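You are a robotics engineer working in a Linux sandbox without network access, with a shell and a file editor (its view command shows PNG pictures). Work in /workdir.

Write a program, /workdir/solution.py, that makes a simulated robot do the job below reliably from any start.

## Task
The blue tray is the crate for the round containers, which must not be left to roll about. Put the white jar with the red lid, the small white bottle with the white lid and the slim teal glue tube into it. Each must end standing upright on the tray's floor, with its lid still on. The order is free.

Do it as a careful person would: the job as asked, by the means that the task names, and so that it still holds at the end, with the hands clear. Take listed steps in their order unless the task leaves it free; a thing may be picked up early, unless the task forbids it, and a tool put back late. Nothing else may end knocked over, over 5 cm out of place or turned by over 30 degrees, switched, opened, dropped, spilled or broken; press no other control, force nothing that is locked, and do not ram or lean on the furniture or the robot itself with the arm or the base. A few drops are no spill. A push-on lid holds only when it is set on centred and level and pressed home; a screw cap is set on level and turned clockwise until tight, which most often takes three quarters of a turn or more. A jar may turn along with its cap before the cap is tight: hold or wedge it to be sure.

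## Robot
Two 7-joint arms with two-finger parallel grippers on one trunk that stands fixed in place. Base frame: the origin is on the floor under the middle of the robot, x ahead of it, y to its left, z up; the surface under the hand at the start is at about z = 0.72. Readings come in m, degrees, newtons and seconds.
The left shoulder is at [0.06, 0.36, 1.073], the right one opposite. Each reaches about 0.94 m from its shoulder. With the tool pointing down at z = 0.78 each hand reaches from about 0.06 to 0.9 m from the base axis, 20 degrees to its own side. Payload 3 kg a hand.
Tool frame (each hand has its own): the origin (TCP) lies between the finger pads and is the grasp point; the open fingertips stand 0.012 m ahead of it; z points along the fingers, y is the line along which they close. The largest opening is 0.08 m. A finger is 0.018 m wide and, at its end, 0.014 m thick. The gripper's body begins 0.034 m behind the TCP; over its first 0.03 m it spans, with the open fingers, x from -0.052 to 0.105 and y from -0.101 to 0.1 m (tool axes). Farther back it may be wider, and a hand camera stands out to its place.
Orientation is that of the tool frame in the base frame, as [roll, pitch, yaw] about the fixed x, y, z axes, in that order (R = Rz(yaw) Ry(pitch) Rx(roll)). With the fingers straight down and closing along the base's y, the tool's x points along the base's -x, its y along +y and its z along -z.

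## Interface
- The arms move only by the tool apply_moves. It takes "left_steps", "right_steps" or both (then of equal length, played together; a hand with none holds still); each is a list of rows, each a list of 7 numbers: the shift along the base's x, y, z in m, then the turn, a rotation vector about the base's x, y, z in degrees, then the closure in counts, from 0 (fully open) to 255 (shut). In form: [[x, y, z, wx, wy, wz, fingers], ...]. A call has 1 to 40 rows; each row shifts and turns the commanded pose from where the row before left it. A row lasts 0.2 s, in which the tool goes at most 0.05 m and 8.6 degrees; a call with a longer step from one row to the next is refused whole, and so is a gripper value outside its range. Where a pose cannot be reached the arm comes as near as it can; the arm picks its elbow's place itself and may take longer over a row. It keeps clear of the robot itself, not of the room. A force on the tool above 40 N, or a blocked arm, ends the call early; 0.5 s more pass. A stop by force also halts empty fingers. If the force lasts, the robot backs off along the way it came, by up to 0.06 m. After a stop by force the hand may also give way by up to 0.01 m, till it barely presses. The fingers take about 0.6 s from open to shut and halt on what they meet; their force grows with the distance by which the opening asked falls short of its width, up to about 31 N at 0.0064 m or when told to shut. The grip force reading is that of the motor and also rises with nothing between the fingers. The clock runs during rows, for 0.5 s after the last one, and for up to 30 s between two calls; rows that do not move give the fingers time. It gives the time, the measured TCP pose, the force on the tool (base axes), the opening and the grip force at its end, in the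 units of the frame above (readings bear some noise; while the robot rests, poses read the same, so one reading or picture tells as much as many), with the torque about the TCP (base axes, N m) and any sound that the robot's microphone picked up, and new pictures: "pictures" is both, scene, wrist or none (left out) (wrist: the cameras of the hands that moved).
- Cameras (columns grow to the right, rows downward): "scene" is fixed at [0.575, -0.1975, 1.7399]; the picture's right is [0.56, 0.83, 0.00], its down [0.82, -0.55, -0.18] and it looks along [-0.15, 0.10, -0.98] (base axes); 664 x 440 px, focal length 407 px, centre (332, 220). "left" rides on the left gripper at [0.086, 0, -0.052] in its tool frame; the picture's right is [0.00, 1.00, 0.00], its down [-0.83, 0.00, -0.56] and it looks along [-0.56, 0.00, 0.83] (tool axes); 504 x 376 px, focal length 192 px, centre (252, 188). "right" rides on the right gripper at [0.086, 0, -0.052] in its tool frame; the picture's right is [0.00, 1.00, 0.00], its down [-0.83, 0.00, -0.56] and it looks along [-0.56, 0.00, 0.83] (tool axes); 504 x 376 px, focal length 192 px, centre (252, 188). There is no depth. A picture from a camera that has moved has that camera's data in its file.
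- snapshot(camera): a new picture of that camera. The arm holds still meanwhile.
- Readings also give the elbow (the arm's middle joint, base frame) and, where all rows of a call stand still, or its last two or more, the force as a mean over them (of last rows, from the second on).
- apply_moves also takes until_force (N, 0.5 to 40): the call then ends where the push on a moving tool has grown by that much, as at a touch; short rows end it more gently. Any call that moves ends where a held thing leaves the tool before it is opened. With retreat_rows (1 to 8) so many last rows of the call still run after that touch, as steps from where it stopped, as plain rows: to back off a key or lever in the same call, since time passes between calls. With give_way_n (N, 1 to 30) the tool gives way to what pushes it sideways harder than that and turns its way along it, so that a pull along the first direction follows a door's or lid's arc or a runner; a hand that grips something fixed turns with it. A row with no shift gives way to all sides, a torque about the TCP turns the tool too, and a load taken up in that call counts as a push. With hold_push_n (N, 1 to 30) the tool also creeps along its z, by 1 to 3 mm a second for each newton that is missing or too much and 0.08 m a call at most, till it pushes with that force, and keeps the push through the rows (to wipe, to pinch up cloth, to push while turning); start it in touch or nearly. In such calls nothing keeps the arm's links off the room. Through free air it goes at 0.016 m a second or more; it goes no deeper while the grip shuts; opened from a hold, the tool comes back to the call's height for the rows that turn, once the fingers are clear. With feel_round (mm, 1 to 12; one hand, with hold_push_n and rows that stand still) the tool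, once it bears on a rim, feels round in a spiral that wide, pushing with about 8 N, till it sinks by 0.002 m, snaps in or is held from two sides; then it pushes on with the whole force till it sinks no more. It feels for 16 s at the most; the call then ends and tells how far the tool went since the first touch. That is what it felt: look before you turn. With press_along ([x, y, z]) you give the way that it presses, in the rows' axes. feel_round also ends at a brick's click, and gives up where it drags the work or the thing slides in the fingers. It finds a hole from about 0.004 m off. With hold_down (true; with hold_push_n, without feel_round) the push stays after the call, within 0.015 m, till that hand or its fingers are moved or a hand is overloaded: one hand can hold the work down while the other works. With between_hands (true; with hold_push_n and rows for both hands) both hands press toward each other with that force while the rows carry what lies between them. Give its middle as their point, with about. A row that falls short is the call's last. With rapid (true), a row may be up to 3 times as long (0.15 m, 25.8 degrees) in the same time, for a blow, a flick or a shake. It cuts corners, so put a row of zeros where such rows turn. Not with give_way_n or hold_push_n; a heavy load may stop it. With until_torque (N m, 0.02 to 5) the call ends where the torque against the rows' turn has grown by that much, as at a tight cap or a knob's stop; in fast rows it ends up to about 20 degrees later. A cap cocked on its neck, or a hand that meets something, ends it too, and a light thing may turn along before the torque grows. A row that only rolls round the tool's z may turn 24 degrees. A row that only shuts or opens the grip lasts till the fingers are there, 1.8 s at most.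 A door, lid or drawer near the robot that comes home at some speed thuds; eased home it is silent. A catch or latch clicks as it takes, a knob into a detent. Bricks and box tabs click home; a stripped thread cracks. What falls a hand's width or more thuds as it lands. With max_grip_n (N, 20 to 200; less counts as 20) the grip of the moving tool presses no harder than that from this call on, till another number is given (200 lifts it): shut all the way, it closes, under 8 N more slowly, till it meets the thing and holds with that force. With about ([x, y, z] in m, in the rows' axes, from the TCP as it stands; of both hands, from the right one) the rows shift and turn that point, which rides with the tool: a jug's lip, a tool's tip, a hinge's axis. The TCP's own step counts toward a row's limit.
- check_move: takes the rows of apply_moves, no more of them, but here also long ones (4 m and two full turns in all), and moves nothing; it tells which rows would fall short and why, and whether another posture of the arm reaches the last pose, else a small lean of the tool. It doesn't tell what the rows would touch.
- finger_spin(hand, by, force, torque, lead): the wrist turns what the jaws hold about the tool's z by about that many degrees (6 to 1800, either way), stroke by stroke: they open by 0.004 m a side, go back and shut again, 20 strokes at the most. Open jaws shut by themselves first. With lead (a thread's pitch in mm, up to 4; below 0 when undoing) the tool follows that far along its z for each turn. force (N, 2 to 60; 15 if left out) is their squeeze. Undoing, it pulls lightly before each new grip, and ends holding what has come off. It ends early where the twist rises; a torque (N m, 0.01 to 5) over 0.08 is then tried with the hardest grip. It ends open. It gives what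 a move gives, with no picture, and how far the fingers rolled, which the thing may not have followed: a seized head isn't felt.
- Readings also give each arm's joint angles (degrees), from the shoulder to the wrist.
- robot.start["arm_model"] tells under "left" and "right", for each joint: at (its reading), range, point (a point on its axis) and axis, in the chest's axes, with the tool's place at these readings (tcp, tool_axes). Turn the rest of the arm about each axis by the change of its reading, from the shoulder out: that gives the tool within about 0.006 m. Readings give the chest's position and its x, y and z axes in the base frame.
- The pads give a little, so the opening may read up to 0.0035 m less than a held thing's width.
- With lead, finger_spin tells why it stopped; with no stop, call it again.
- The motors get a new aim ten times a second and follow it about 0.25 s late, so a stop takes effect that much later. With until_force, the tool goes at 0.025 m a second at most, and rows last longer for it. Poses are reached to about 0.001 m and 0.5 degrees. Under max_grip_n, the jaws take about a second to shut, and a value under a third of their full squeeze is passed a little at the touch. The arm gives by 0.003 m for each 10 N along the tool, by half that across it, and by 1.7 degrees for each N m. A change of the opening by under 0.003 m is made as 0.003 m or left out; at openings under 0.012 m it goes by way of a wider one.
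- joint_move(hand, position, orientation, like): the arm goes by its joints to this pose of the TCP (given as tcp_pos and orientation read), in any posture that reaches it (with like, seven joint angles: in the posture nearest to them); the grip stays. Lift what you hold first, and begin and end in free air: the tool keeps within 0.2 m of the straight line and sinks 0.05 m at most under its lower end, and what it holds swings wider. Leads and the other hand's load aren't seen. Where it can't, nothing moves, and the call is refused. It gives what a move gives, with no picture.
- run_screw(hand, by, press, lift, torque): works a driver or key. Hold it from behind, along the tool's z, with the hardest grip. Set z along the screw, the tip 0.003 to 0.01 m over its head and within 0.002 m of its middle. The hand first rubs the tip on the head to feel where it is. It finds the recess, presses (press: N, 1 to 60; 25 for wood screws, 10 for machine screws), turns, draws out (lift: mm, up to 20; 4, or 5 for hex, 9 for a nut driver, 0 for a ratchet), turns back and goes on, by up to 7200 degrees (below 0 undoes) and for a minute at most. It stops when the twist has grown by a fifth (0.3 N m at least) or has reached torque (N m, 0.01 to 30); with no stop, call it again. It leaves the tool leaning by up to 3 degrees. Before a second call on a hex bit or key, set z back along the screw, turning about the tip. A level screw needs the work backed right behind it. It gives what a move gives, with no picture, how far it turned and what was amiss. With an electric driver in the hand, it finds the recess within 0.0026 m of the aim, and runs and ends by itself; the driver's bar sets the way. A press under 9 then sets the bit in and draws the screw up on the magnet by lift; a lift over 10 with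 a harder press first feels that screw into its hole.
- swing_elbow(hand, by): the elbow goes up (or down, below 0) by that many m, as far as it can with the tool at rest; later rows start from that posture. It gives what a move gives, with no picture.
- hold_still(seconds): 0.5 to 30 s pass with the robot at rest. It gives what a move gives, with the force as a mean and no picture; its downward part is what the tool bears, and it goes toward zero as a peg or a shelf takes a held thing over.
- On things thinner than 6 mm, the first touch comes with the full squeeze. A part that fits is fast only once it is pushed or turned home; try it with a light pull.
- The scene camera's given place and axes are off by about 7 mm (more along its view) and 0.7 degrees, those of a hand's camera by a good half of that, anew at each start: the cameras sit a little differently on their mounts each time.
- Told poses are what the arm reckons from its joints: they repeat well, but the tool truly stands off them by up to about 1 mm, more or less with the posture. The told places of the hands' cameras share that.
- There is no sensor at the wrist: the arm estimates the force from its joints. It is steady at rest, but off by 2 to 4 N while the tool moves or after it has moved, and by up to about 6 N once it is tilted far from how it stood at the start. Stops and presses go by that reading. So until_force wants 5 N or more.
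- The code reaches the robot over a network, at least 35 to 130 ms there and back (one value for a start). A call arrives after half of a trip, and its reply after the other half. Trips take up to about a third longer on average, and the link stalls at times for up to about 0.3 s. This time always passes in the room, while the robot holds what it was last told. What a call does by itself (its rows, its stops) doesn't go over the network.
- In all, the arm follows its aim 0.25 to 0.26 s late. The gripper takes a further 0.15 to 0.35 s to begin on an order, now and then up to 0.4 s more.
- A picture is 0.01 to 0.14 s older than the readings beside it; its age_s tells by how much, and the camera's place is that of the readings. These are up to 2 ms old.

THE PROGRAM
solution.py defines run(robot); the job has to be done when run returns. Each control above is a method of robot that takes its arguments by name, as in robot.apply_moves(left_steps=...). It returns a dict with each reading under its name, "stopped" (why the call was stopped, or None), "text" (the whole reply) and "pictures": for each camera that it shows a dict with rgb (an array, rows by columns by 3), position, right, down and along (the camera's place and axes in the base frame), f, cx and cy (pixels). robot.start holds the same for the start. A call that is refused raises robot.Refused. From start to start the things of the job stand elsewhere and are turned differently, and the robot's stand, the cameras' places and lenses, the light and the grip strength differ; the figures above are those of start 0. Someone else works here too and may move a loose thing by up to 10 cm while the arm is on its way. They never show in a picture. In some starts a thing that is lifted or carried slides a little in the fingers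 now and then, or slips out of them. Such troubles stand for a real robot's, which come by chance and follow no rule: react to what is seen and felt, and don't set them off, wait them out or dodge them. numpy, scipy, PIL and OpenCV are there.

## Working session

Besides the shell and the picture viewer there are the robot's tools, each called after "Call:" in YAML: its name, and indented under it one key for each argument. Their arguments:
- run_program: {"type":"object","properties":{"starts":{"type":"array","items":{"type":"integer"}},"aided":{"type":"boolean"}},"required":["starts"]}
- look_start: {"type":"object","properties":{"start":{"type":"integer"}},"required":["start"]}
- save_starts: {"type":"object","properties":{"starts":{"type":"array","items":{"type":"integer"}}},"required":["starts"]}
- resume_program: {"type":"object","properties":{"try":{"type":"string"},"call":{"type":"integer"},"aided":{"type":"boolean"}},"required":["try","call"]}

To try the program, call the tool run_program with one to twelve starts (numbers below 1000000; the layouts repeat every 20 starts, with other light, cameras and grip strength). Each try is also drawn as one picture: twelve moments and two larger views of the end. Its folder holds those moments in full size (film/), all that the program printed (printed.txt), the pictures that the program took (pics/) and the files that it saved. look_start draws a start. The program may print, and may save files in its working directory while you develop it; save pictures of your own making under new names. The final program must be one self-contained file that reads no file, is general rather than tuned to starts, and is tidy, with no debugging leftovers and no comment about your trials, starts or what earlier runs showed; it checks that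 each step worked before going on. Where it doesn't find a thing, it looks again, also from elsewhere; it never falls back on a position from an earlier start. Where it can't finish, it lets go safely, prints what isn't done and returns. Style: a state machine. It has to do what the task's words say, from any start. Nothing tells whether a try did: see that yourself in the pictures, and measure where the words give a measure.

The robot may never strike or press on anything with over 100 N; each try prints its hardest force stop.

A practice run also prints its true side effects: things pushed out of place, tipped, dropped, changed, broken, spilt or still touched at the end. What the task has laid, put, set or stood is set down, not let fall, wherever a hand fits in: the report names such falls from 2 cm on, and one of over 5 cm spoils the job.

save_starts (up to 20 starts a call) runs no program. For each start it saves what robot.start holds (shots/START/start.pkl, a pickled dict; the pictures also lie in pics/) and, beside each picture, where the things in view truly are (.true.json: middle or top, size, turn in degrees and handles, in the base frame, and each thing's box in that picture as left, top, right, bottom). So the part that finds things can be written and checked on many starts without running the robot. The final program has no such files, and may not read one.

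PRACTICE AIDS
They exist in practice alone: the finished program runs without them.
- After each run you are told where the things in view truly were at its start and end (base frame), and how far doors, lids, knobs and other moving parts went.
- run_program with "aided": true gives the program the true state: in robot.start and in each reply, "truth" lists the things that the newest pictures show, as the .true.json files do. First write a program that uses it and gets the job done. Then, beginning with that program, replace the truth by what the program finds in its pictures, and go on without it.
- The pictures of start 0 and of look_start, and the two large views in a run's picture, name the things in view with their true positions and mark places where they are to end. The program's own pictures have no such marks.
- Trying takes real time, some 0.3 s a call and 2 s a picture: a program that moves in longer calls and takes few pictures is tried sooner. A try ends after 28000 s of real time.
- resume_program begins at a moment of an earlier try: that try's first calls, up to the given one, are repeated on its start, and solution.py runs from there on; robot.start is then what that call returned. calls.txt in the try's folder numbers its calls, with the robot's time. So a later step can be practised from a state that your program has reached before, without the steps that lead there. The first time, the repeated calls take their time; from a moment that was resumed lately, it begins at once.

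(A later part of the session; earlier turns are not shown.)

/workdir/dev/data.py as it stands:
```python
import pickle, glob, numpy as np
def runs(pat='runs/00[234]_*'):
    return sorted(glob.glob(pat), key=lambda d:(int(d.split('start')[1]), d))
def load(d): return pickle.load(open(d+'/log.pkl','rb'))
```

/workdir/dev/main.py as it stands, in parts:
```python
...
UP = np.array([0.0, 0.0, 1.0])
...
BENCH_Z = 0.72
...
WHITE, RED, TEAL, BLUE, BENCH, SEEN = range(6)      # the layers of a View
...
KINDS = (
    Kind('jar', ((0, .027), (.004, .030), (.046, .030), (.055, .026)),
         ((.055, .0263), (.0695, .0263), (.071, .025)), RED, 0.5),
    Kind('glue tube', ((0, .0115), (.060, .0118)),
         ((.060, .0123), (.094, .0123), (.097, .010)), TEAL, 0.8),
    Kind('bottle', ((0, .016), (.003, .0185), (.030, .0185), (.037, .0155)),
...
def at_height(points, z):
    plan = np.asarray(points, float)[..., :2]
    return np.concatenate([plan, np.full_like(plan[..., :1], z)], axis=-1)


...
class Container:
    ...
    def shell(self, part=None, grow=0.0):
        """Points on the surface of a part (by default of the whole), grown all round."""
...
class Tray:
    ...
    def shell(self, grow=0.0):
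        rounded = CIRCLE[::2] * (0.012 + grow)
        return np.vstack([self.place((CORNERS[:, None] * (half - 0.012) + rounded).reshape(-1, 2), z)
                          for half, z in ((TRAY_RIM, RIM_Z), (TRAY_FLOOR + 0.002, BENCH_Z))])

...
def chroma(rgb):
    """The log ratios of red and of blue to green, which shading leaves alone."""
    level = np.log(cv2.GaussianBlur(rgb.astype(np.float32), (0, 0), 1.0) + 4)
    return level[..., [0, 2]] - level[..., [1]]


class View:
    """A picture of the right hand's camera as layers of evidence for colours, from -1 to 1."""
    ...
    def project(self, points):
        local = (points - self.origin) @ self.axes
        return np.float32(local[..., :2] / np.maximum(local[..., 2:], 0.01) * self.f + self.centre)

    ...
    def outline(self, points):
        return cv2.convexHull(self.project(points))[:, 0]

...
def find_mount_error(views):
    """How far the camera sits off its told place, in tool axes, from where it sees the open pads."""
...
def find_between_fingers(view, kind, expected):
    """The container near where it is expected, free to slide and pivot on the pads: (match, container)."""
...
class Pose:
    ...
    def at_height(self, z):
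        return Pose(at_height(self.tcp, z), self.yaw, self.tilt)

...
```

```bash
            print(f'Not done: the {kind.name} is not standing in the tray.')
        if not undone:
            print('Done: all three containers stand in the tray.')
        return State.ENDED


def run(robot):
    Job(robot).run()
E
cat > dev/tail.py <<'E'


# ======== development logging
import pickle as _pk, traceback as _tb, time as _time
_LOG = []; _T = {}
def _say(*a):
    open('out.txt', 'a').write(' '.join(str(x) for x in a) + '\n')
class _Proxy:
    def __init__(s, r): s._r = r; s.start = r.start; s.Refused = r.Refused; s.state = ''
    def __getattr__(s, n):
        f = getattr(s._r, n)
        def g(*a, **k):
            rep = f(*a, **k)
            if 'right_tcp_pos' in rep:
                if rep.get('pictures'):
                    for t in rep.get('truth') or []:
                        if 'centre' in t: _T[t['name']] = t
                    _LOG.append((s.state, dict(rep), dict(_T)))
                _say('   ', '#%d' % (len(_LOG) - 1) if rep.get('pictures') else '', n[:5], len(k.get('right_steps', [])), 't', rep['time'], rep['right_tcp_pos'], rep['right_orientation'], 'gap', rep['right_finger_gap'], 'F', rep['right_contact_force'], (rep.get('stopped') or '')[:110], [x for x in rep['text'].split('\n') if x.startswith('heard')] or '')
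                if rep.get('pictures') and _T:
                    _say('        truth', [(m[:4], _T[m]['centre'], _T[m]['tilt']) for m in ('bead pot', 'glue stick', 'pill bottle', 'sorting tray') if m in _T])
            return rep
        return g
def _wrap_fn(name):
    f = globals()[name]
    def g(*a, **k):
        r = f(*a, **k)
        if name == 'find_mount_error': _say('      mount', r)
        elif name == 'find_bench': _say('      bench', r)
        elif name == 'plan_spots': _say('      spots', [k.name for k in a[0]], round(r[0], 3), round(float(r[1]), 4), np.round(r[2], 3), round(float(np.degrees(r[3]))))
        elif name == 'find_tray': _say('      tray', round(float(r[0]), 2), r[1] and (np.round(r[1].centre, 4), round(float(np.degrees(r[1].yaw)), 1)))
        else: _say('     ', name[5:12], a[1].name, round(float(r[0]), 2), r[1] and (np.round(r[1].foot, 4), np.round(r[1].axis, 2)))
        return r
    globals()[name] = g
for _n in ('find_container', 'find_between_fingers', 'find_tray', 'find_bench', 'find_mount_error', 'plan_spots'): _wrap_fn(_n)
def _wrap_state(name):
    f = getattr(Job, name)
    def g(self):
        self.robot.state = name + (' ' + self.kind.name if self.kind else ''); _say(self.robot.state.upper())
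        try: return f(self)
        except Interrupted as e: _say('  !!', e); raise
    setattr(Job, name, g)
for _s in State:
    if hasattr(Job, _s.name.lower()): _wrap_state(_s.name.lower())
def run(robot):
    try:
        job = Job(_Proxy(robot))
        globals().get('_before', lambda j: None)(job)
        job.run()
    except Exception:
        _say(_tb.format_exc()); raise
    finally:
        _pk.dump(_LOG, open('log.pkl', 'wb'))
E
cat dev/main.py dev/tail.py > solution.py; python3 - <<'E'
import sys,time; sys.path.insert(0,'dev')
from data import *
from main import *
N={'jar':'bead pot','glue tube':'glue stick','bottle':'pill bottle'}
for d in runs():
    log=load(d); T=log[2][2]; tt=log[-1][2]['sorting tray'] if 'sorting tray' not in T else T['sorting tray']
    rep=log[2][1]; v=View(rep,np.median(chroma(rep['pictures']['right']['rgb'])[90:190,180:400],axis=(0,1)))
    bench=find_bench([v]); tray=Tray(np.array(tt['centre'][:2]),np.radians(tt['yaw']))
    things={k:Container(k,at_height(T[N[k.name]]['centre'],.72),UP) for k in KINDS}
    t0=time.time(); P=[]
    for o in itertools.permutations(KINDS):
        G=[plan_grasp(things[k],[tray]+[things[j] for j in o[i+1:]]) for i,k in enumerate(o)]
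        c,r,s,y=plan_spots(o,tray,bench,[])
        P.append((round(c+sum(g[0] for g in G),2),''.join(k.name[0] for k in o),round(float(r),3),[(round(float(g[1]),3),round(np.degrees(g[2].yaw))) for g in G],np.round(s[:2],3),round(np.degrees(y))))
    P.sort(key=lambda p:p[0]); print(d[-7:],tt['centre'][:2],tt['yaw'],P[0],[(p[1],p[2]) for p in P[1:]],round(time.time()-t0,1))
E
```

```text
_start0 [0.621, -0.219] -68.0 (np.float64(0.34), 'jbg', 0.02, [(0.041, 0), (0.041, -31), (0.129, 0)], array([ 0.671, -0.195]), 0) [('bjg', 0.018), ('gbj', 0.022), ('bgj', 0.016), ('gjb', 0.02), ('jgb', 0.017)] 1.2
_start1 [0.625, -0.203] -99.0 (np.float64(0.41), 'jbg', 0.021, [(0.047, -46), (0.023, 33), (0.064, 3)], array([ 0.679, -0.211]), 0) [('jgb', 0.023), ('bjg', 0.016), ('bgj', 0.016), ('gbj', 0.016), ('gjb', 0.015)] 1.1
_start2 [0.67, -0.123] -164.0 (np.float64(0.68), 'jgb', 0.012, [(0.049, -48), (0.036, 12), (0.036, -27)], array([ 0.698, -0.093]), 1) [('gbj', 0.016), ('gjb', 0.009), ('jbg', 0.023), ('bjg', 0.023), ('bgj', 0.016)] 1.1
_start3 [0.805, -0.244] -88.0 (np.float64(0.53), 'jbg', 0.02, [(0.041, -3), (0.043, -15), (0.081, -5)], array([ 0.836, -0.24 ]), 2) [('bjg', 0.02), ('bgj', 0.02), ('gbj', 0.016), ('jgb', 0.016), ('gjb', 0.013)] 1.2
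_start4 [0.591, -0.176] 171.0 (np.float64(0.71), 'gbj', 0.022, [(0.023, 99), (0.018, -7), (0.087, 3)], array([ 0.636, -0.129]), 0) [('gjb', 0.017), ('jgb', 0.018), ('bgj', 0.023), ('bjg', 0.016), ('jbg', 0.021)] 1.0
_start5 [0.786, -0.153] 175.0 (np.float64(0.39), 'bjg', 0.023, [(0.03, 53), (0.154, 3), (0.286, -2)], array([ 0.802, -0.126]), -1) [('bgj', 0.023), ('jgb', 0.02), ('jbg', 0.021), ('gbj', 0.013), ('gjb', 0.018)] 1.2
_start6 [0.769, -0.175] -73.0 (np.float64(0.36), 'jbg', 0.022, [(0.041, 0), (0.089, -1), (0.134, -4)], array([ 0.811, -0.163]), 1) [('bjg', 0.016), ('bgj', 0.016), ('jgb', 0.018), ('gbj', 0.016), ('gjb', 0.018)] 1.1
_start7 [0.805, -0.129] -95.0 (np.float64(0.5), 'bjg', 0.023, [(0.038, 53), (0.188, 2), (0.24, 1)], array([ 0.78 , -0.084]), 71) [('bgj', 0.021), ('jbg', 0.011), ('gbj', 0.014), ('jgb', 0.012), ('gjb', 0.009)] 1.1
_start8 [0.685, -0.205] -89.0 (np.float64(0.52), 'gbj', 0.023, [(0.024, -16), (0.036, 59), (0.124, 0)], array([ 0.742, -0.246]), 0) [('jgb', 0.02), ('gjb', 0.02), ('jbg', 0.021), ('bjg', 0.016), ('bgj', 0.016)] 1.2
_start9 [0.592, -0.169] 95.0 (np.float64(0.68), 'jgb', 0.022, [(0.041, 3), (0.017, 59), (0.028, -57)], array([ 0.65 , -0.173]), 1) [('gjb', 0.016), ('gbj', 0.016), ('jbg', 0.021), ('bjg', 0.016), ('bgj', 0.023)] 1.2
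start10 [0.596, -0.153] -172.0 (np.float64(0.76), 'bjg', 0.016, [(0.018, -7), (0.087, 3), (0.076, 3)], array([ 0.554, -0.146]), 4) [('jbg', 0.015), ('bgj', 0.016), ('jgb', 0.014), ('gbj', 0.01), ('gjb', 0.008)] 1.0
start11 [0.704, -0.193] 4.0 (np.float64(0.56), 'gbj', 0.023, [(0.028, 73), (0.044, 57), (0.202, -3)], array([ 0.743, -0.132]), 0) [('jgb', 0.015), ('gjb', 0.019), ('bjg', 0.023), ('bgj', 0.022), ('jbg', 0.018)] 1.3
start12 [0.735, -0.187] -175.0 (np.float64(0.37), 'bgj', 0.02, [(0.038, 53), (0.2, 3), (0.178, 3)], array([ 0.769, -0.166]), 0) [('bjg', 0.016), ('jbg', 0.015), ('gbj', 0.022), ('jgb', 0.02), ('gjb', 0.019)] 1.1
start13 [0.616, -0.116] -177.0 (np.float64(0.51), 'jgb', 0.021, [(0.041, -4), (0.065, -3), (0.037, -13)], array([ 0.644, -0.078]), -1) [('gbj', 0.016), ('gjb', 0.019), ('bjg', 0.023), ('bgj', 0.02), ('jbg', 0.02)] 1.1
start14 [0.722, -0.147] 2.0 (np.float64(0.36), 'bgj', 0.023, [(0.044, 57), (0.23, -1), (0.201, -3)], array([ 0.749, -0.117]), 2) [('bjg', 0.016), ('jgb', 0.02), ('jbg', 0.021), ('gbj', 0.021), ('gjb', 0.021)] 1.1
start15 [0.658, -0.134] 177.0 (np.float64(0.49), 'jgb', 0.017, [(0.041, 0), (0.033, 15), (0.126, 1)], array([ 0.69 , -0.105]), 0) [('gjb', 0.02), ('gbj', 0.016), ('bgj', 0.023), ('bjg', 0.016), ('jbg', 0.015)] 1.0
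start16 [0.84, -0.134] 175.0 (np.float64(0.85), 'bgj', 0.018, [(0.039, 63), (0.169, 4), (0.233, 2)], array([ 0.803, -0.121]), -5) [('bjg', 0.018), ('jgb', 0.014), ('jbg', 0.009), ('gbj', 0.011), ('gjb', 0.007)] 0.9
start17 [0.605, -0.189] 176.0 (np.float64(0.33), 'bjg', 0.023, [(0.038, 57), (0.13, -3), (0.045, -6)], array([ 0.637, -0.22 ]), 0) [('bgj', 0.023), ('jgb', 0.017), ('jbg', 0.022), ('gbj', 0.016), ('gjb', 0.013)] 1.2
start18 [0.647, -0.192] -86.0 (np.float64(0.33), 'jbg', 0.022, [(0.041, -3), (0.047, -43), (0.083, 1)], array([ 0.704, -0.188]), 0) [('jgb', 0.019), ('bjg', 0.023), ('gjb', 0.018), ('gbj', 0.016), ('bgj', 0.016)] 1.1
start19 [0.723, -0.145] 2.0 (np.float64(0.41), 'bjg', 0.016, [(0.038, 63), (0.142, 2), (0.084, 5)], array([ 0.687, -0.175]), 12) [('bgj', 0.023), ('jbg', 0.017), ('jgb', 0.015), ('gjb', 0.018), ('gbj', 0.014)] 0.9
```

Call:
run_program:
  starts: [20,24,36]
  aided: true

```text
start 20: the program ran to its end; ended at 155 s after 97 calls; force stops 0; side effects: none; picture: runs/006_start20/film.png
truly, at the start (base frame, m): bead pot middle [0.431, 0.087, 0.754], turned -90.0 degrees; sorting tray top [0.621, -0.219, 0.724], turned -68.0 degrees; pill bottle middle [0.431, -0.063, 0.745], turned -90.0 degrees; glue stick middle [0.302, -0.222, 0.768], turned 74.0 degrees; kitchen scale middle [0.7, 0.035, 0.729], turned -90.0 degrees; kitchen scale tare button middle [0.614, -0.02, 0.739], slid to -0.0 (shut 0.0, open 0.002); clip box middle [0.605, 0.178, 0.733], turned -10.0 degrees; bead pot lid middle [0.431, 0.087, 0.785], turned -90.0 degrees; CLR button middle [0.922, 0.08, 0.771], slid to -0.0 (shut 0.0, open 0.002); long toy block middle [0.63, 0.26, 0.735], turned -65.0 degrees; pill bottle lid middle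 [0.431, -0.063, 0.767], turned -90.0 degrees; CAL button middle [0.922, 0.13, 0.771], slid to -0.0 (shut 0.0, open 0.002); checker board middle [0.775, 0.25, 0.725], turned -86.0 degrees; SCAN button middle [0.922, 0.18, 0.771], slid to -0.0 (shut 0.0, open 0.002); sorting tray middle [0.621, -0.219, 0.74], turned -68.0 degrees; camera console cord middle [0.929, -0.149, 0.727]
truly, at the end (base frame, m): bead pot middle [0.672, -0.205, 0.758], turned -100.0 degrees; sorting tray top [0.621, -0.219, 0.724], turned -68.0 degrees; pill bottle middle [0.564, -0.249, 0.749], turned -49.0 degrees; glue stick middle [0.606, -0.183, 0.772], turned 54.0 degrees; pill bottle lid middle [0.564, -0.249, 0.771], turned -49.0 degrees; bead pot lid middle [0.672, -0.205, 0.789], turned -100.0 degrees; sorting tray middle [0.621, -0.219, 0.74], turned -68.0 degrees
truly, parts that move: kitchen scale tare button slides from 0 (shut) to 2 (open) mm: -0 at the start, -0 to -0 on the way, -0 at the end; CLR button slides from 0 (shut) to 2 (open) mm: -0 at the start, -0 to -0 on the way, -0 at the end; CAL button slides from 0 (shut) to 2 (open) mm: -0 at the start, -0 to -0 on the way, -0 at the end; SCAN button slides from 0 (shut) to 2 (open) mm: -0 at the start, -0 to -0 on the way, -0 at the end; console power switch turns from -22 (shut) to 22 (open) degrees: -22 at the start, -22 to -22 on the way, -22 at the end
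Done: all three containers stand in the tray.

start 24: the program ran to its end; ended at 194 s after 121 calls; force stops 0; side effects: pill bottle tipped; picture: runs/006_start24/film.png
truly, at the start (base frame, m): bead pot middle [0.431, 0.137, 0.754], turned -90.0 degrees; sorting tray top [0.591, -0.176, 0.724], turned 171.0 degrees; pill bottle middle [0.431, -0.013, 0.745], turned -90.0 degrees; glue stick middle [0.405, 0.033, 0.768], turned -85.0 degrees; clip box middle [0.605, 0.228, 0.733], turned -10.0 degrees; long toy block middle [0.63, 0.31, 0.735], turned -65.0 degrees; kitchen scale middle [0.7, 0.085, 0.729], turned -90.0 degrees; checker board middle [0.775, 0.3, 0.725], turned -86.0 degrees; bead pot lid middle [0.431, 0.137, 0.785], turned -90.0 degrees; kitchen scale tare button middle [0.614, 0.03, 0.739], slid to -0.0 (shut 0.0, open 0.002); sorting tray middle [0.591, -0.176, 0.74], turned 171.0 degrees; SCAN button middle [0.922, 0.23, 0.771], slid to -0.0 (shut 0.0, open 0.002); pill bottle lid middle [0.431, -0.013, 0.767], turned -90.0 degrees; CAL button middle [0.922, 0.18, 0.771], slid to -0.0 (shut 0.0, open 0.002); CLR button middle [0.922, 0.13, 0.771], slid to -0.0 (shut 0.0, open 0.002)
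truly, at the end (base frame, m): bead pot middle [0.563, -0.136, 0.758], turned -133.0 degrees; sorting tray top [0.591, -0.176, 0.724], turned 171.0 degrees; pill bottle middle [0.57, -0.239, 0.742], turned -11.0 degrees; glue stick middle [0.637, -0.173, 0.772], turned 176.0 degrees; bead pot lid middle [0.563, -0.136, 0.789], turned -133.0 degrees; pill bottle lid middle [0.566, -0.261, 0.74], turned -11.0 degrees; sorting tray middle [0.591, -0.176, 0.74], turned 171.0 degrees
truly, parts that move: kitchen scale tare button slides from 0 (shut) to 2 (open) mm: -0 at the start, -0 to -0 on the way, -0 at the end; SCAN button slides from 0 (shut) to 2 (open) mm: -0 at the start, -0 to -0 on the way, -0 at the end; CAL button slides from 0 (shut) to 2 (open) mm: -0 at the start, -0 to -0 on the way, -0 at the end; CLR button slides from 0 (shut) to 2 (open) mm: -0 at the start, -0 to -0 on the way, -0 at the end; console power switch turns from -22 (shut) to 22 (open) degrees: -22 at the start, -22 to -22 on the way, -22 at the end
set_down was interrupted: the container touched down at the wrong height
set_down was interrupted: the container touched down at the wrong height
set_down was interrupted: the container touched down at the wrong height
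Not done: the bottle is not standing in the tray.

start 36: the program ran to its end; ended at 171 s after 98 calls; force stops 0; side effects: none; picture: runs/006_start36/film.png
truly, at the start (base frame, m): bead pot middle [0.481, 0.187, 0.754], turned -90.0 degrees; sorting tray top [0.84, -0.134, 0.724], turned 175.0 degrees; pill bottle middle [0.481, 0.037, 0.745], turned -90.0 degrees; glue stick middle [0.425, -0.11, 0.768], turned -133.0 degrees; bead pot lid middle [0.481, 0.187, 0.785], turned -90.0 degrees; pill bottle lid middle [0.481, 0.037, 0.767], turned -90.0 degrees; kitchen scale tare button middle [0.664, 0.08, 0.739], slid to -0.0 (shut 0.0, open 0.002); clip box middle [0.655, 0.278, 0.733], turned -10.0 degrees; kitchen scale middle [0.75, 0.135, 0.729], turned -90.0 degrees; long toy block middle [0.68, 0.36, 0.735], turned -65.0 degrees
truly, at the end (base frame, m): bead pot middle [0.825, -0.191, 0.758], turned -4.0 degrees; sorting tray top [0.84, -0.134, 0.724], turned 175.0 degrees; pill bottle middle [0.809, -0.123, 0.749], turned -162.0 degrees; glue stick middle [0.792, -0.069, 0.772], turned 168.0 degrees
truly, parts that move: kitchen scale tare button slides from 0 (shut) to 2 (open) mm: -0 at the start, -0 to -0 on the way, -0 at the end; console power switch turns from -22 (shut) to 22 (open) degrees: -22 at the start, -22 to -22 on the way, -22 at the end; CLR button slides from 0 (shut) to 2 (open) mm: -0 at the start, -0 to -0 on the way, -0 at the end; CAL button slides from 0 (shut) to 2 (open) mm: -0 at the start, -0 to -0 on the way, -0 at the end; SCAN button slides from 0 (shut) to 2 (open) mm: -0 at the start, -0 to -0 on the way, -0 at the end
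Done: all three containers stand in the tray.
```

```bash
cd /workdir; grep -n "^[A-Z]" runs/006_start24/out.txt | tr '\n' ' '; echo; awk '/^GRASP bottle|^GRASP BOTTLE/{f=1} f{print}' runs/006_start24/out.txt | cut -c1-260 | head -70
```

```text
1:PREPARE 15:SURVEY 40:PLAN 47:APPROACH GLUE TUBE 59:GRASP GLUE TUBE 65:LIFT GLUE TUBE 70:CARRY GLUE TUBE 75:SET_DOWN GLUE TUBE 82:RELEASE GLUE TUBE 87:SURVEY GLUE TUBE 112:PLAN 115:APPROACH JAR 127:GRASP JAR 133:LIFT JAR 138:CARRY JAR 143:SET_DOWN JAR 150:RELEASE JAR 155:SURVEY JAR 180:PLAN 182:APPROACH BOTTLE 194:GRASP BOTTLE 200:LIFT BOTTLE 205:CARRY BOTTLE 210:SET_DOWN BOTTLE 217:RECOVER BOTTLE 218:LIFT BOTTLE 223:CARRY BOTTLE 228:SET_DOWN BOTTLE 235:RECOVER BOTTLE 236:LIFT BOTTLE 241:CARRY BOTTLE 246:SET_DOWN BOTTLE 253:RECOVER BOTTLE 254:LIFT BOTTLE 259:CARRY BOTTLE 264:SET_DOWN BOTTLE 271:RELEASE BOTTLE 276:SURVEY BOTTLE 301:PLAN 302:FINISH 
GRASP BOTTLE
     apply 1 t 122.6 [0.4314, -0.0133, 0.811] [179.8, 0.0, 163.3] gap 0.0797 F [-0.7, 1.2, 0.2]  
     apply 14 t 126.0 [0.4318, -0.0129, 0.7462] [-179.6, 0.0, 163.8] gap 0.0797 F [0.0, -0.3, 1.3]  
    #29 apply 1 t 126.8 [0.4319, -0.0129, 0.7464] [-179.6, 0.0, 163.8] gap 0.0797 F [-0.1, -0.3, 1.3]  
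        truth [('bead', [0.563, -0.136, 0.758], 0), ('glue', [0.637, -0.173, 0.772], 0), ('pill', [0.431, -0.013, 0.745], 0), ('sort', [0.591, -0.176, 0.74], 0)]
     apply 2 t 128.4 [0.4319, -0.0129, 0.7464] [-179.6, 0.0, 163.8] gap 0.0351 F [0.0, -0.4, 1.3]  
LIFT BOTTLE
     apply 6 t 130.2 [0.4319, -0.0131, 0.8564] [179.9, 0.0, 163.8] gap 0.0351 F [0.2, 0.2, -2.0]  
    #30 apply 1 t 130.9 [0.4318, -0.0131, 0.8563] [179.9, 0.0, 163.8] gap 0.0351 F [-0.1, 0.2, -1.8]  
        truth [('bead', [0.563, -0.136, 0.758], 0), ('glue', [0.637, -0.173, 0.772], 0), ('pill', [0.431, -0.013, 0.855], 0), ('sort', [0.591, -0.176, 0.74], 0)]
      between bottle 0.86 (array([ 0.4241, -0.0109,  0.8368]), array([-0.01, -0.01,  1.  ]))
CARRY BOTTLE
     apply 14 t 134.4 [0.5742, -0.2408, 0.8499] [-179.8, -0.4, -103.4] gap 0.0349 F [-1.6, 0.4, -0.3]  
    #31 apply 1 t 135.2 [0.5742, -0.2416, 0.8492] [-179.8, -0.4, -103.0] gap 0.0349 F [-1.0, 0.1, 0.1]  
        truth [('bead', [0.563, -0.136, 0.758], 0), ('glue', [0.637, -0.173, 0.772], 0), ('pill', [0.574, -0.243, 0.846], 0), ('sort', [0.591, -0.176, 0.74], 0)]
      between bottle 0.78 (array([ 0.571 , -0.2562,  0.835 ]), array([0.04, 0.14, 0.99]))
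SET_DOWN BOTTLE
     apply 2 t 136.2 [0.576, -0.2358, 0.8496] [-179.9, 7.9, -102.9] gap 0.0349 F [-0.2, -0.2, -1.0]  
     apply 21 t 141.1 [0.5756, -0.2363, 0.7538] [179.7, 8.2, -102.9] gap 0.0349 F [0.8, 0.4, 2.3] stopped in row 21 (right hand): the force on the tool changed by as much as was asked; the commanded pose now  
    #32 apply 1 t 141.9 [0.5756, -0.2364, 0.7538] [179.7, 8.2, -102.9] gap 0.0349 F [1.0, 0.5, 2.0]  
        truth [('bead', [0.563, -0.136, 0.758], 0), ('glue', [0.637, -0.173, 0.772], 0), ('pill', [0.575, -0.239, 0.75], 8), ('sort', [0.591, -0.176, 0.74], 0)]
      between bottle 0.9 (array([ 0.5726, -0.2494,  0.7381]), array([0.02, 0.04, 1.  ]))
  !! the container touched down at the wrong height
RECOVER BOTTLE
LIFT BOTTLE
     apply 3 t 143.1 [0.5756, -0.2364, 0.8112] [179.9, 8.2, -102.9] gap 0.0349 F [-0.3, 0.2, -2.4]  
    #33 apply 1 t 143.9 [0.5757, -0.2364, 0.8108] [179.9, 8.2, -102.9] gap 0.0349 F [-0.3, 0.3, -2.5]  
        truth [('bead', [0.563, -0.136, 0.758], 0), ('glue', [0.637, -0.173, 0.772], 0), ('pill', [0.575, -0.239, 0.807], 8), ('sort', [0.591, -0.176, 0.74], 0)]
      between bottle 0.84 (array([ 0.5729, -0.2487,  0.7909]), array([0.02, 0.04, 1.  ]))
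CARRY BOTTLE
     apply 1 t 144.7 [0.5755, -0.2373, 0.8154] [180.0, 10.5, -102.9] gap 0.0349 F [0.1, 0.0, -2.0]  
    #34 apply 1 t 145.5 [0.5754, -0.2376, 0.8152] [180.0, 10.4, -102.9] gap 0.0349 F [0.1, -0.2, -1.6]  
        truth [('bead', [0.563, -0.136, 0.758], 0), ('glue', [0.637, -0.173, 0.772], 0), ('pill', [0.574, -0.24, 0.812], 10), ('sort', [0.591, -0.176, 0.74], 0)]
      between bottle 0.77 (array([ 0.5728, -0.249 ,  0.7948]), array([ 0.01, -0.  ,  1.  ]))
SET_DOWN BOTTLE
     apply 1 t 146.4 [0.5755, -0.2376, 0.8152] [180.0, 10.4, -102.9] gap 0.0349 F [0.1, -0.2, -1.7]  
     apply 13 t 149.8 [0.5753, -0.2374, 0.7544] [180.0, 10.4, -102.9] gap 0.0349 F [0.9, -0.4, 2.1] stopped in row 13 (right hand): the force on the tool changed by as much as was asked; the commanded pose now  
    #35 apply 1 t 150.6 [0.5753, -0.2374, 0.7544] [180.0, 10.4, -102.9] gap 0.0349 F [0.9, -0.4, 2.2]  
        truth [('bead', [0.563, -0.136, 0.758], 0), ('glue', [0.637, -0.173, 0.772], 0), ('pill', [0.575, -0.24, 0.751], 10), ('sort', [0.591, -0.176, 0.74], 0)]
      between bottle 0.84 (array([ 0.5722, -0.2514,  0.7397]), array([0.01, 0.03, 1.  ]))
  !! the container touched down at the wrong height
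RECOVER BOTTLE
LIFT BOTTLE
     apply 3 t 151.9 [0.5745, -0.2374, 0.8092] [180.0, 10.4, -102.9] gap 0.0349 F [1.2, -0.5, -1.5]  
    #36 apply 1 t 152.6 [0.5746, -0.2373, 0.8092] [180.0, 10.4, -102.9] gap 0.0349 F [1.0, -0.5, -1.4]  
        truth [('bead', [0.563, -0.136, 0.758], 0), ('glue', [0.637, -0.173, 0.772], 0), ('pill', [0.574, -0.24, 0.806], 10), ('sort', [0.591, -0.176, 0.74], 0)]
      between bottle 0.8 (array([ 0.571 , -0.253 ,  0.7894]), array([0.01, 0.  , 1.  ]))
CARRY BOTTLE
     apply 1 t 153.5 [0.5764, -0.2334, 0.8148] [-180.0, 10.9, -102.9] gap 0.0349 F [0.1, -1.9, -0.4]  
    #37 apply 1 t 154.2 [0.5765, -0.2333, 0.8148] [-180.0, 10.9, -102.9] gap 0.0349 F [0.2, -1.9, -0.4]  
        truth [('bead', [0.563, -0.136, 0.758], 0), ('glue', [0.637, -0.173, 0.772], 0), ('pill', [0.576, -0.236, 0.811], 10), ('sort', [0.591, -0.176, 0.74], 0)]
      between bottle 0.75 (array([ 0.5714, -0.2557,  0.7983]), array([0.04, 0.16, 0.99]))
SET_DOWN BOTTLE
     apply 2 t 155.3 [0.5772, -0.2286, 0.8149] [179.8, 20.3, -102.8] gap 0.0349 F [0.7, -1.3, -0.2]  
     apply 13 t 158.7 [0.577, -0.2309, 0.7559] [-179.7, 20.5, -102.9] gap 0.0349 F [0.6, 0.8, 1.4] stopped in row 13 (right hand): the force on the tool changed by as much as was asked; the commanded pose now  
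    #38 apply 1 t 159.4 [0.5768, -0.2308, 0.7559] [-179.7, 20.5, -102.9] gap 0.0349 F [0.7, 0.8, 1.6]  
        truth [('bead', [0.563, -0.136, 0.758], 0), ('glue', [0.637, -0.173, 0.772], 0), ('pill', [0.576, -0.233, 0.752], 20), ('sort', [0.591, -0.176, 0.74], 0)]
      between bottle 0.77 (array([ 0.5728, -0.2486,  0.7397]), array([0.05, 0.22, 0.98]))
  !! the container touched down at the wrong height
RECOVER BOTTLE
LIFT BOTTLE
     apply 3 t 160.7 [0.5765, -0.2307, 0.8106] [179.7, 20.6, -103.2] gap 0.0349 F [-0.7, -1.1, -1.7]  
    #39 apply 1 t 161.6 [0.5767, -0.2308, 0.8105] [179.8, 20.6, -103.2] gap 0.0349 F [-0.7, -1.1, -1.6]  
        truth [('bead', [0.563, -0.136, 0.758], 0), ('glue', [0.637, -0.173, 0.772], 0), ('pill', [0.576, -0.233, 0.807], 20), ('sort', [0.591, -0.176, 0.74], 0)]
      between bottle 0.67 (array([ 0.5695, -0.2613,  0.7904]), array([0.08, 0.3 , 0.95]))
CARRY BOTTLE
     apply 3 t 163.0 [0.5787, -0.2268, 0.8243] [-179.7, 38.3, -102.8] gap 0.0349 F [1.9, -0.2, -2.6]  
    #40 apply 1 t 163.7 [0.5785, -0.2258, 0.8241] [-179.7, 38.3, -102.8] gap 0.0349 F [2.0, 0.0, -2.0]  
        truth [('bead', [0.563, -0.136, 0.758], 0), ('glue', [0.637, -0.173, 0.772], 0), ('pill', [0.578, -0.227, 0.82], 38), ('sort', [0.591, -0.176, 0.74], 0)]
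      between bottle 0.61 (array([ 0.5734, -0.2485,  0.8023]), array([0.05, 0.21, 0.98]))
```

```bash
cd /workdir; grep -A1 -E "mount" runs/006_start24/out.txt | head -3; cat > dev/util.py <<'E'
import sys,re; sys.path.insert(0,'dev')
from data import *
import main as M
from main import *
N={'jar':'bead pot','glue tube':'glue stick','bottle':'pill bottle'}
KN={k.name:k for k in KINDS}
def calib(log):
    V=[View(l[1]) for l in log if l[0]=='prepare'][:2]
    under=at_height(np.dstack(np.meshgrid(np.linspace(0.38,0.52,30),np.linspace(-0.18,0.18,60))),BENCH_Z)
    return np.median([cv2.remap(chroma(v.rgb),v.project(under),None,cv2.INTER_LINEAR) for v in V],axis=(0,1,2)),find_mount_error(V)
def true(T,k):
    t=T[N[k.name]]; return Container(k,at_height(t['centre'],t['foot_top_z'][0]),UP)
def draw(im,v,P,c): cv2.polylines(im,[np.round(v.outline(P)*16).astype(np.int32)],True,c,1,cv2.LINE_AA,4)
def layers(v):
    g=lambda k:((v.layers[...,k]+1)*127).astype(np.uint8)
    w=np.dstack([g(WHITE),np.maximum(g(WHITE),g(TEAL)),np.maximum(g(WHITE),g(RED))]); w[v.layers[...,SEEN]==0]=(90,40,0); return w
E
python3 - <<'E'
exec(open('dev/util.py').read())
log=load('runs/006_start24'); c=calib(log); print(c)
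A=[];B=[]
for i,k in ((29,'bottle'),(30,'bottle'),(31,'bottle'),(10,'glue tube'),(11,'glue tube'),(20,'jar'),(21,'jar')):
    tag,rep,T=log[i]; print(tag); v=View(rep,*c); im=v.rgb[...,::-1].copy(); w=layers(v)
    t=true(T,KN[k]); m,f=find_between_fingers(v,KN[k],t)
    for x in (im,w): draw(x,v,t.shell(),(0,200,255)); draw(x,v,f.shell(),(255,0,255))
    A.append(im[150:376,150:354]); B.append(w[150:376,150:354])
cv2.imwrite('dev/a.png',np.vstack([np.hstack(A),np.hstack(B)]))
E
```

```text
      mount [ 0.00481867  0.00497888 -0.00653078]
     apply 5 t 10.5 [0.3802, -0.1603, 1.0299] [179.7, 0.2, -180.0] gap 0.0799 F [-0.6, 1.2, -1.4]  
(array([ 0.04347863, -0.11150941], dtype=float32), array([ 0.00481867,  0.00497888, -0.00653078]))
grasp bottle
lift bottle
carry bottle
lift glue tube
carry glue tube
lift jar
carry jar
```

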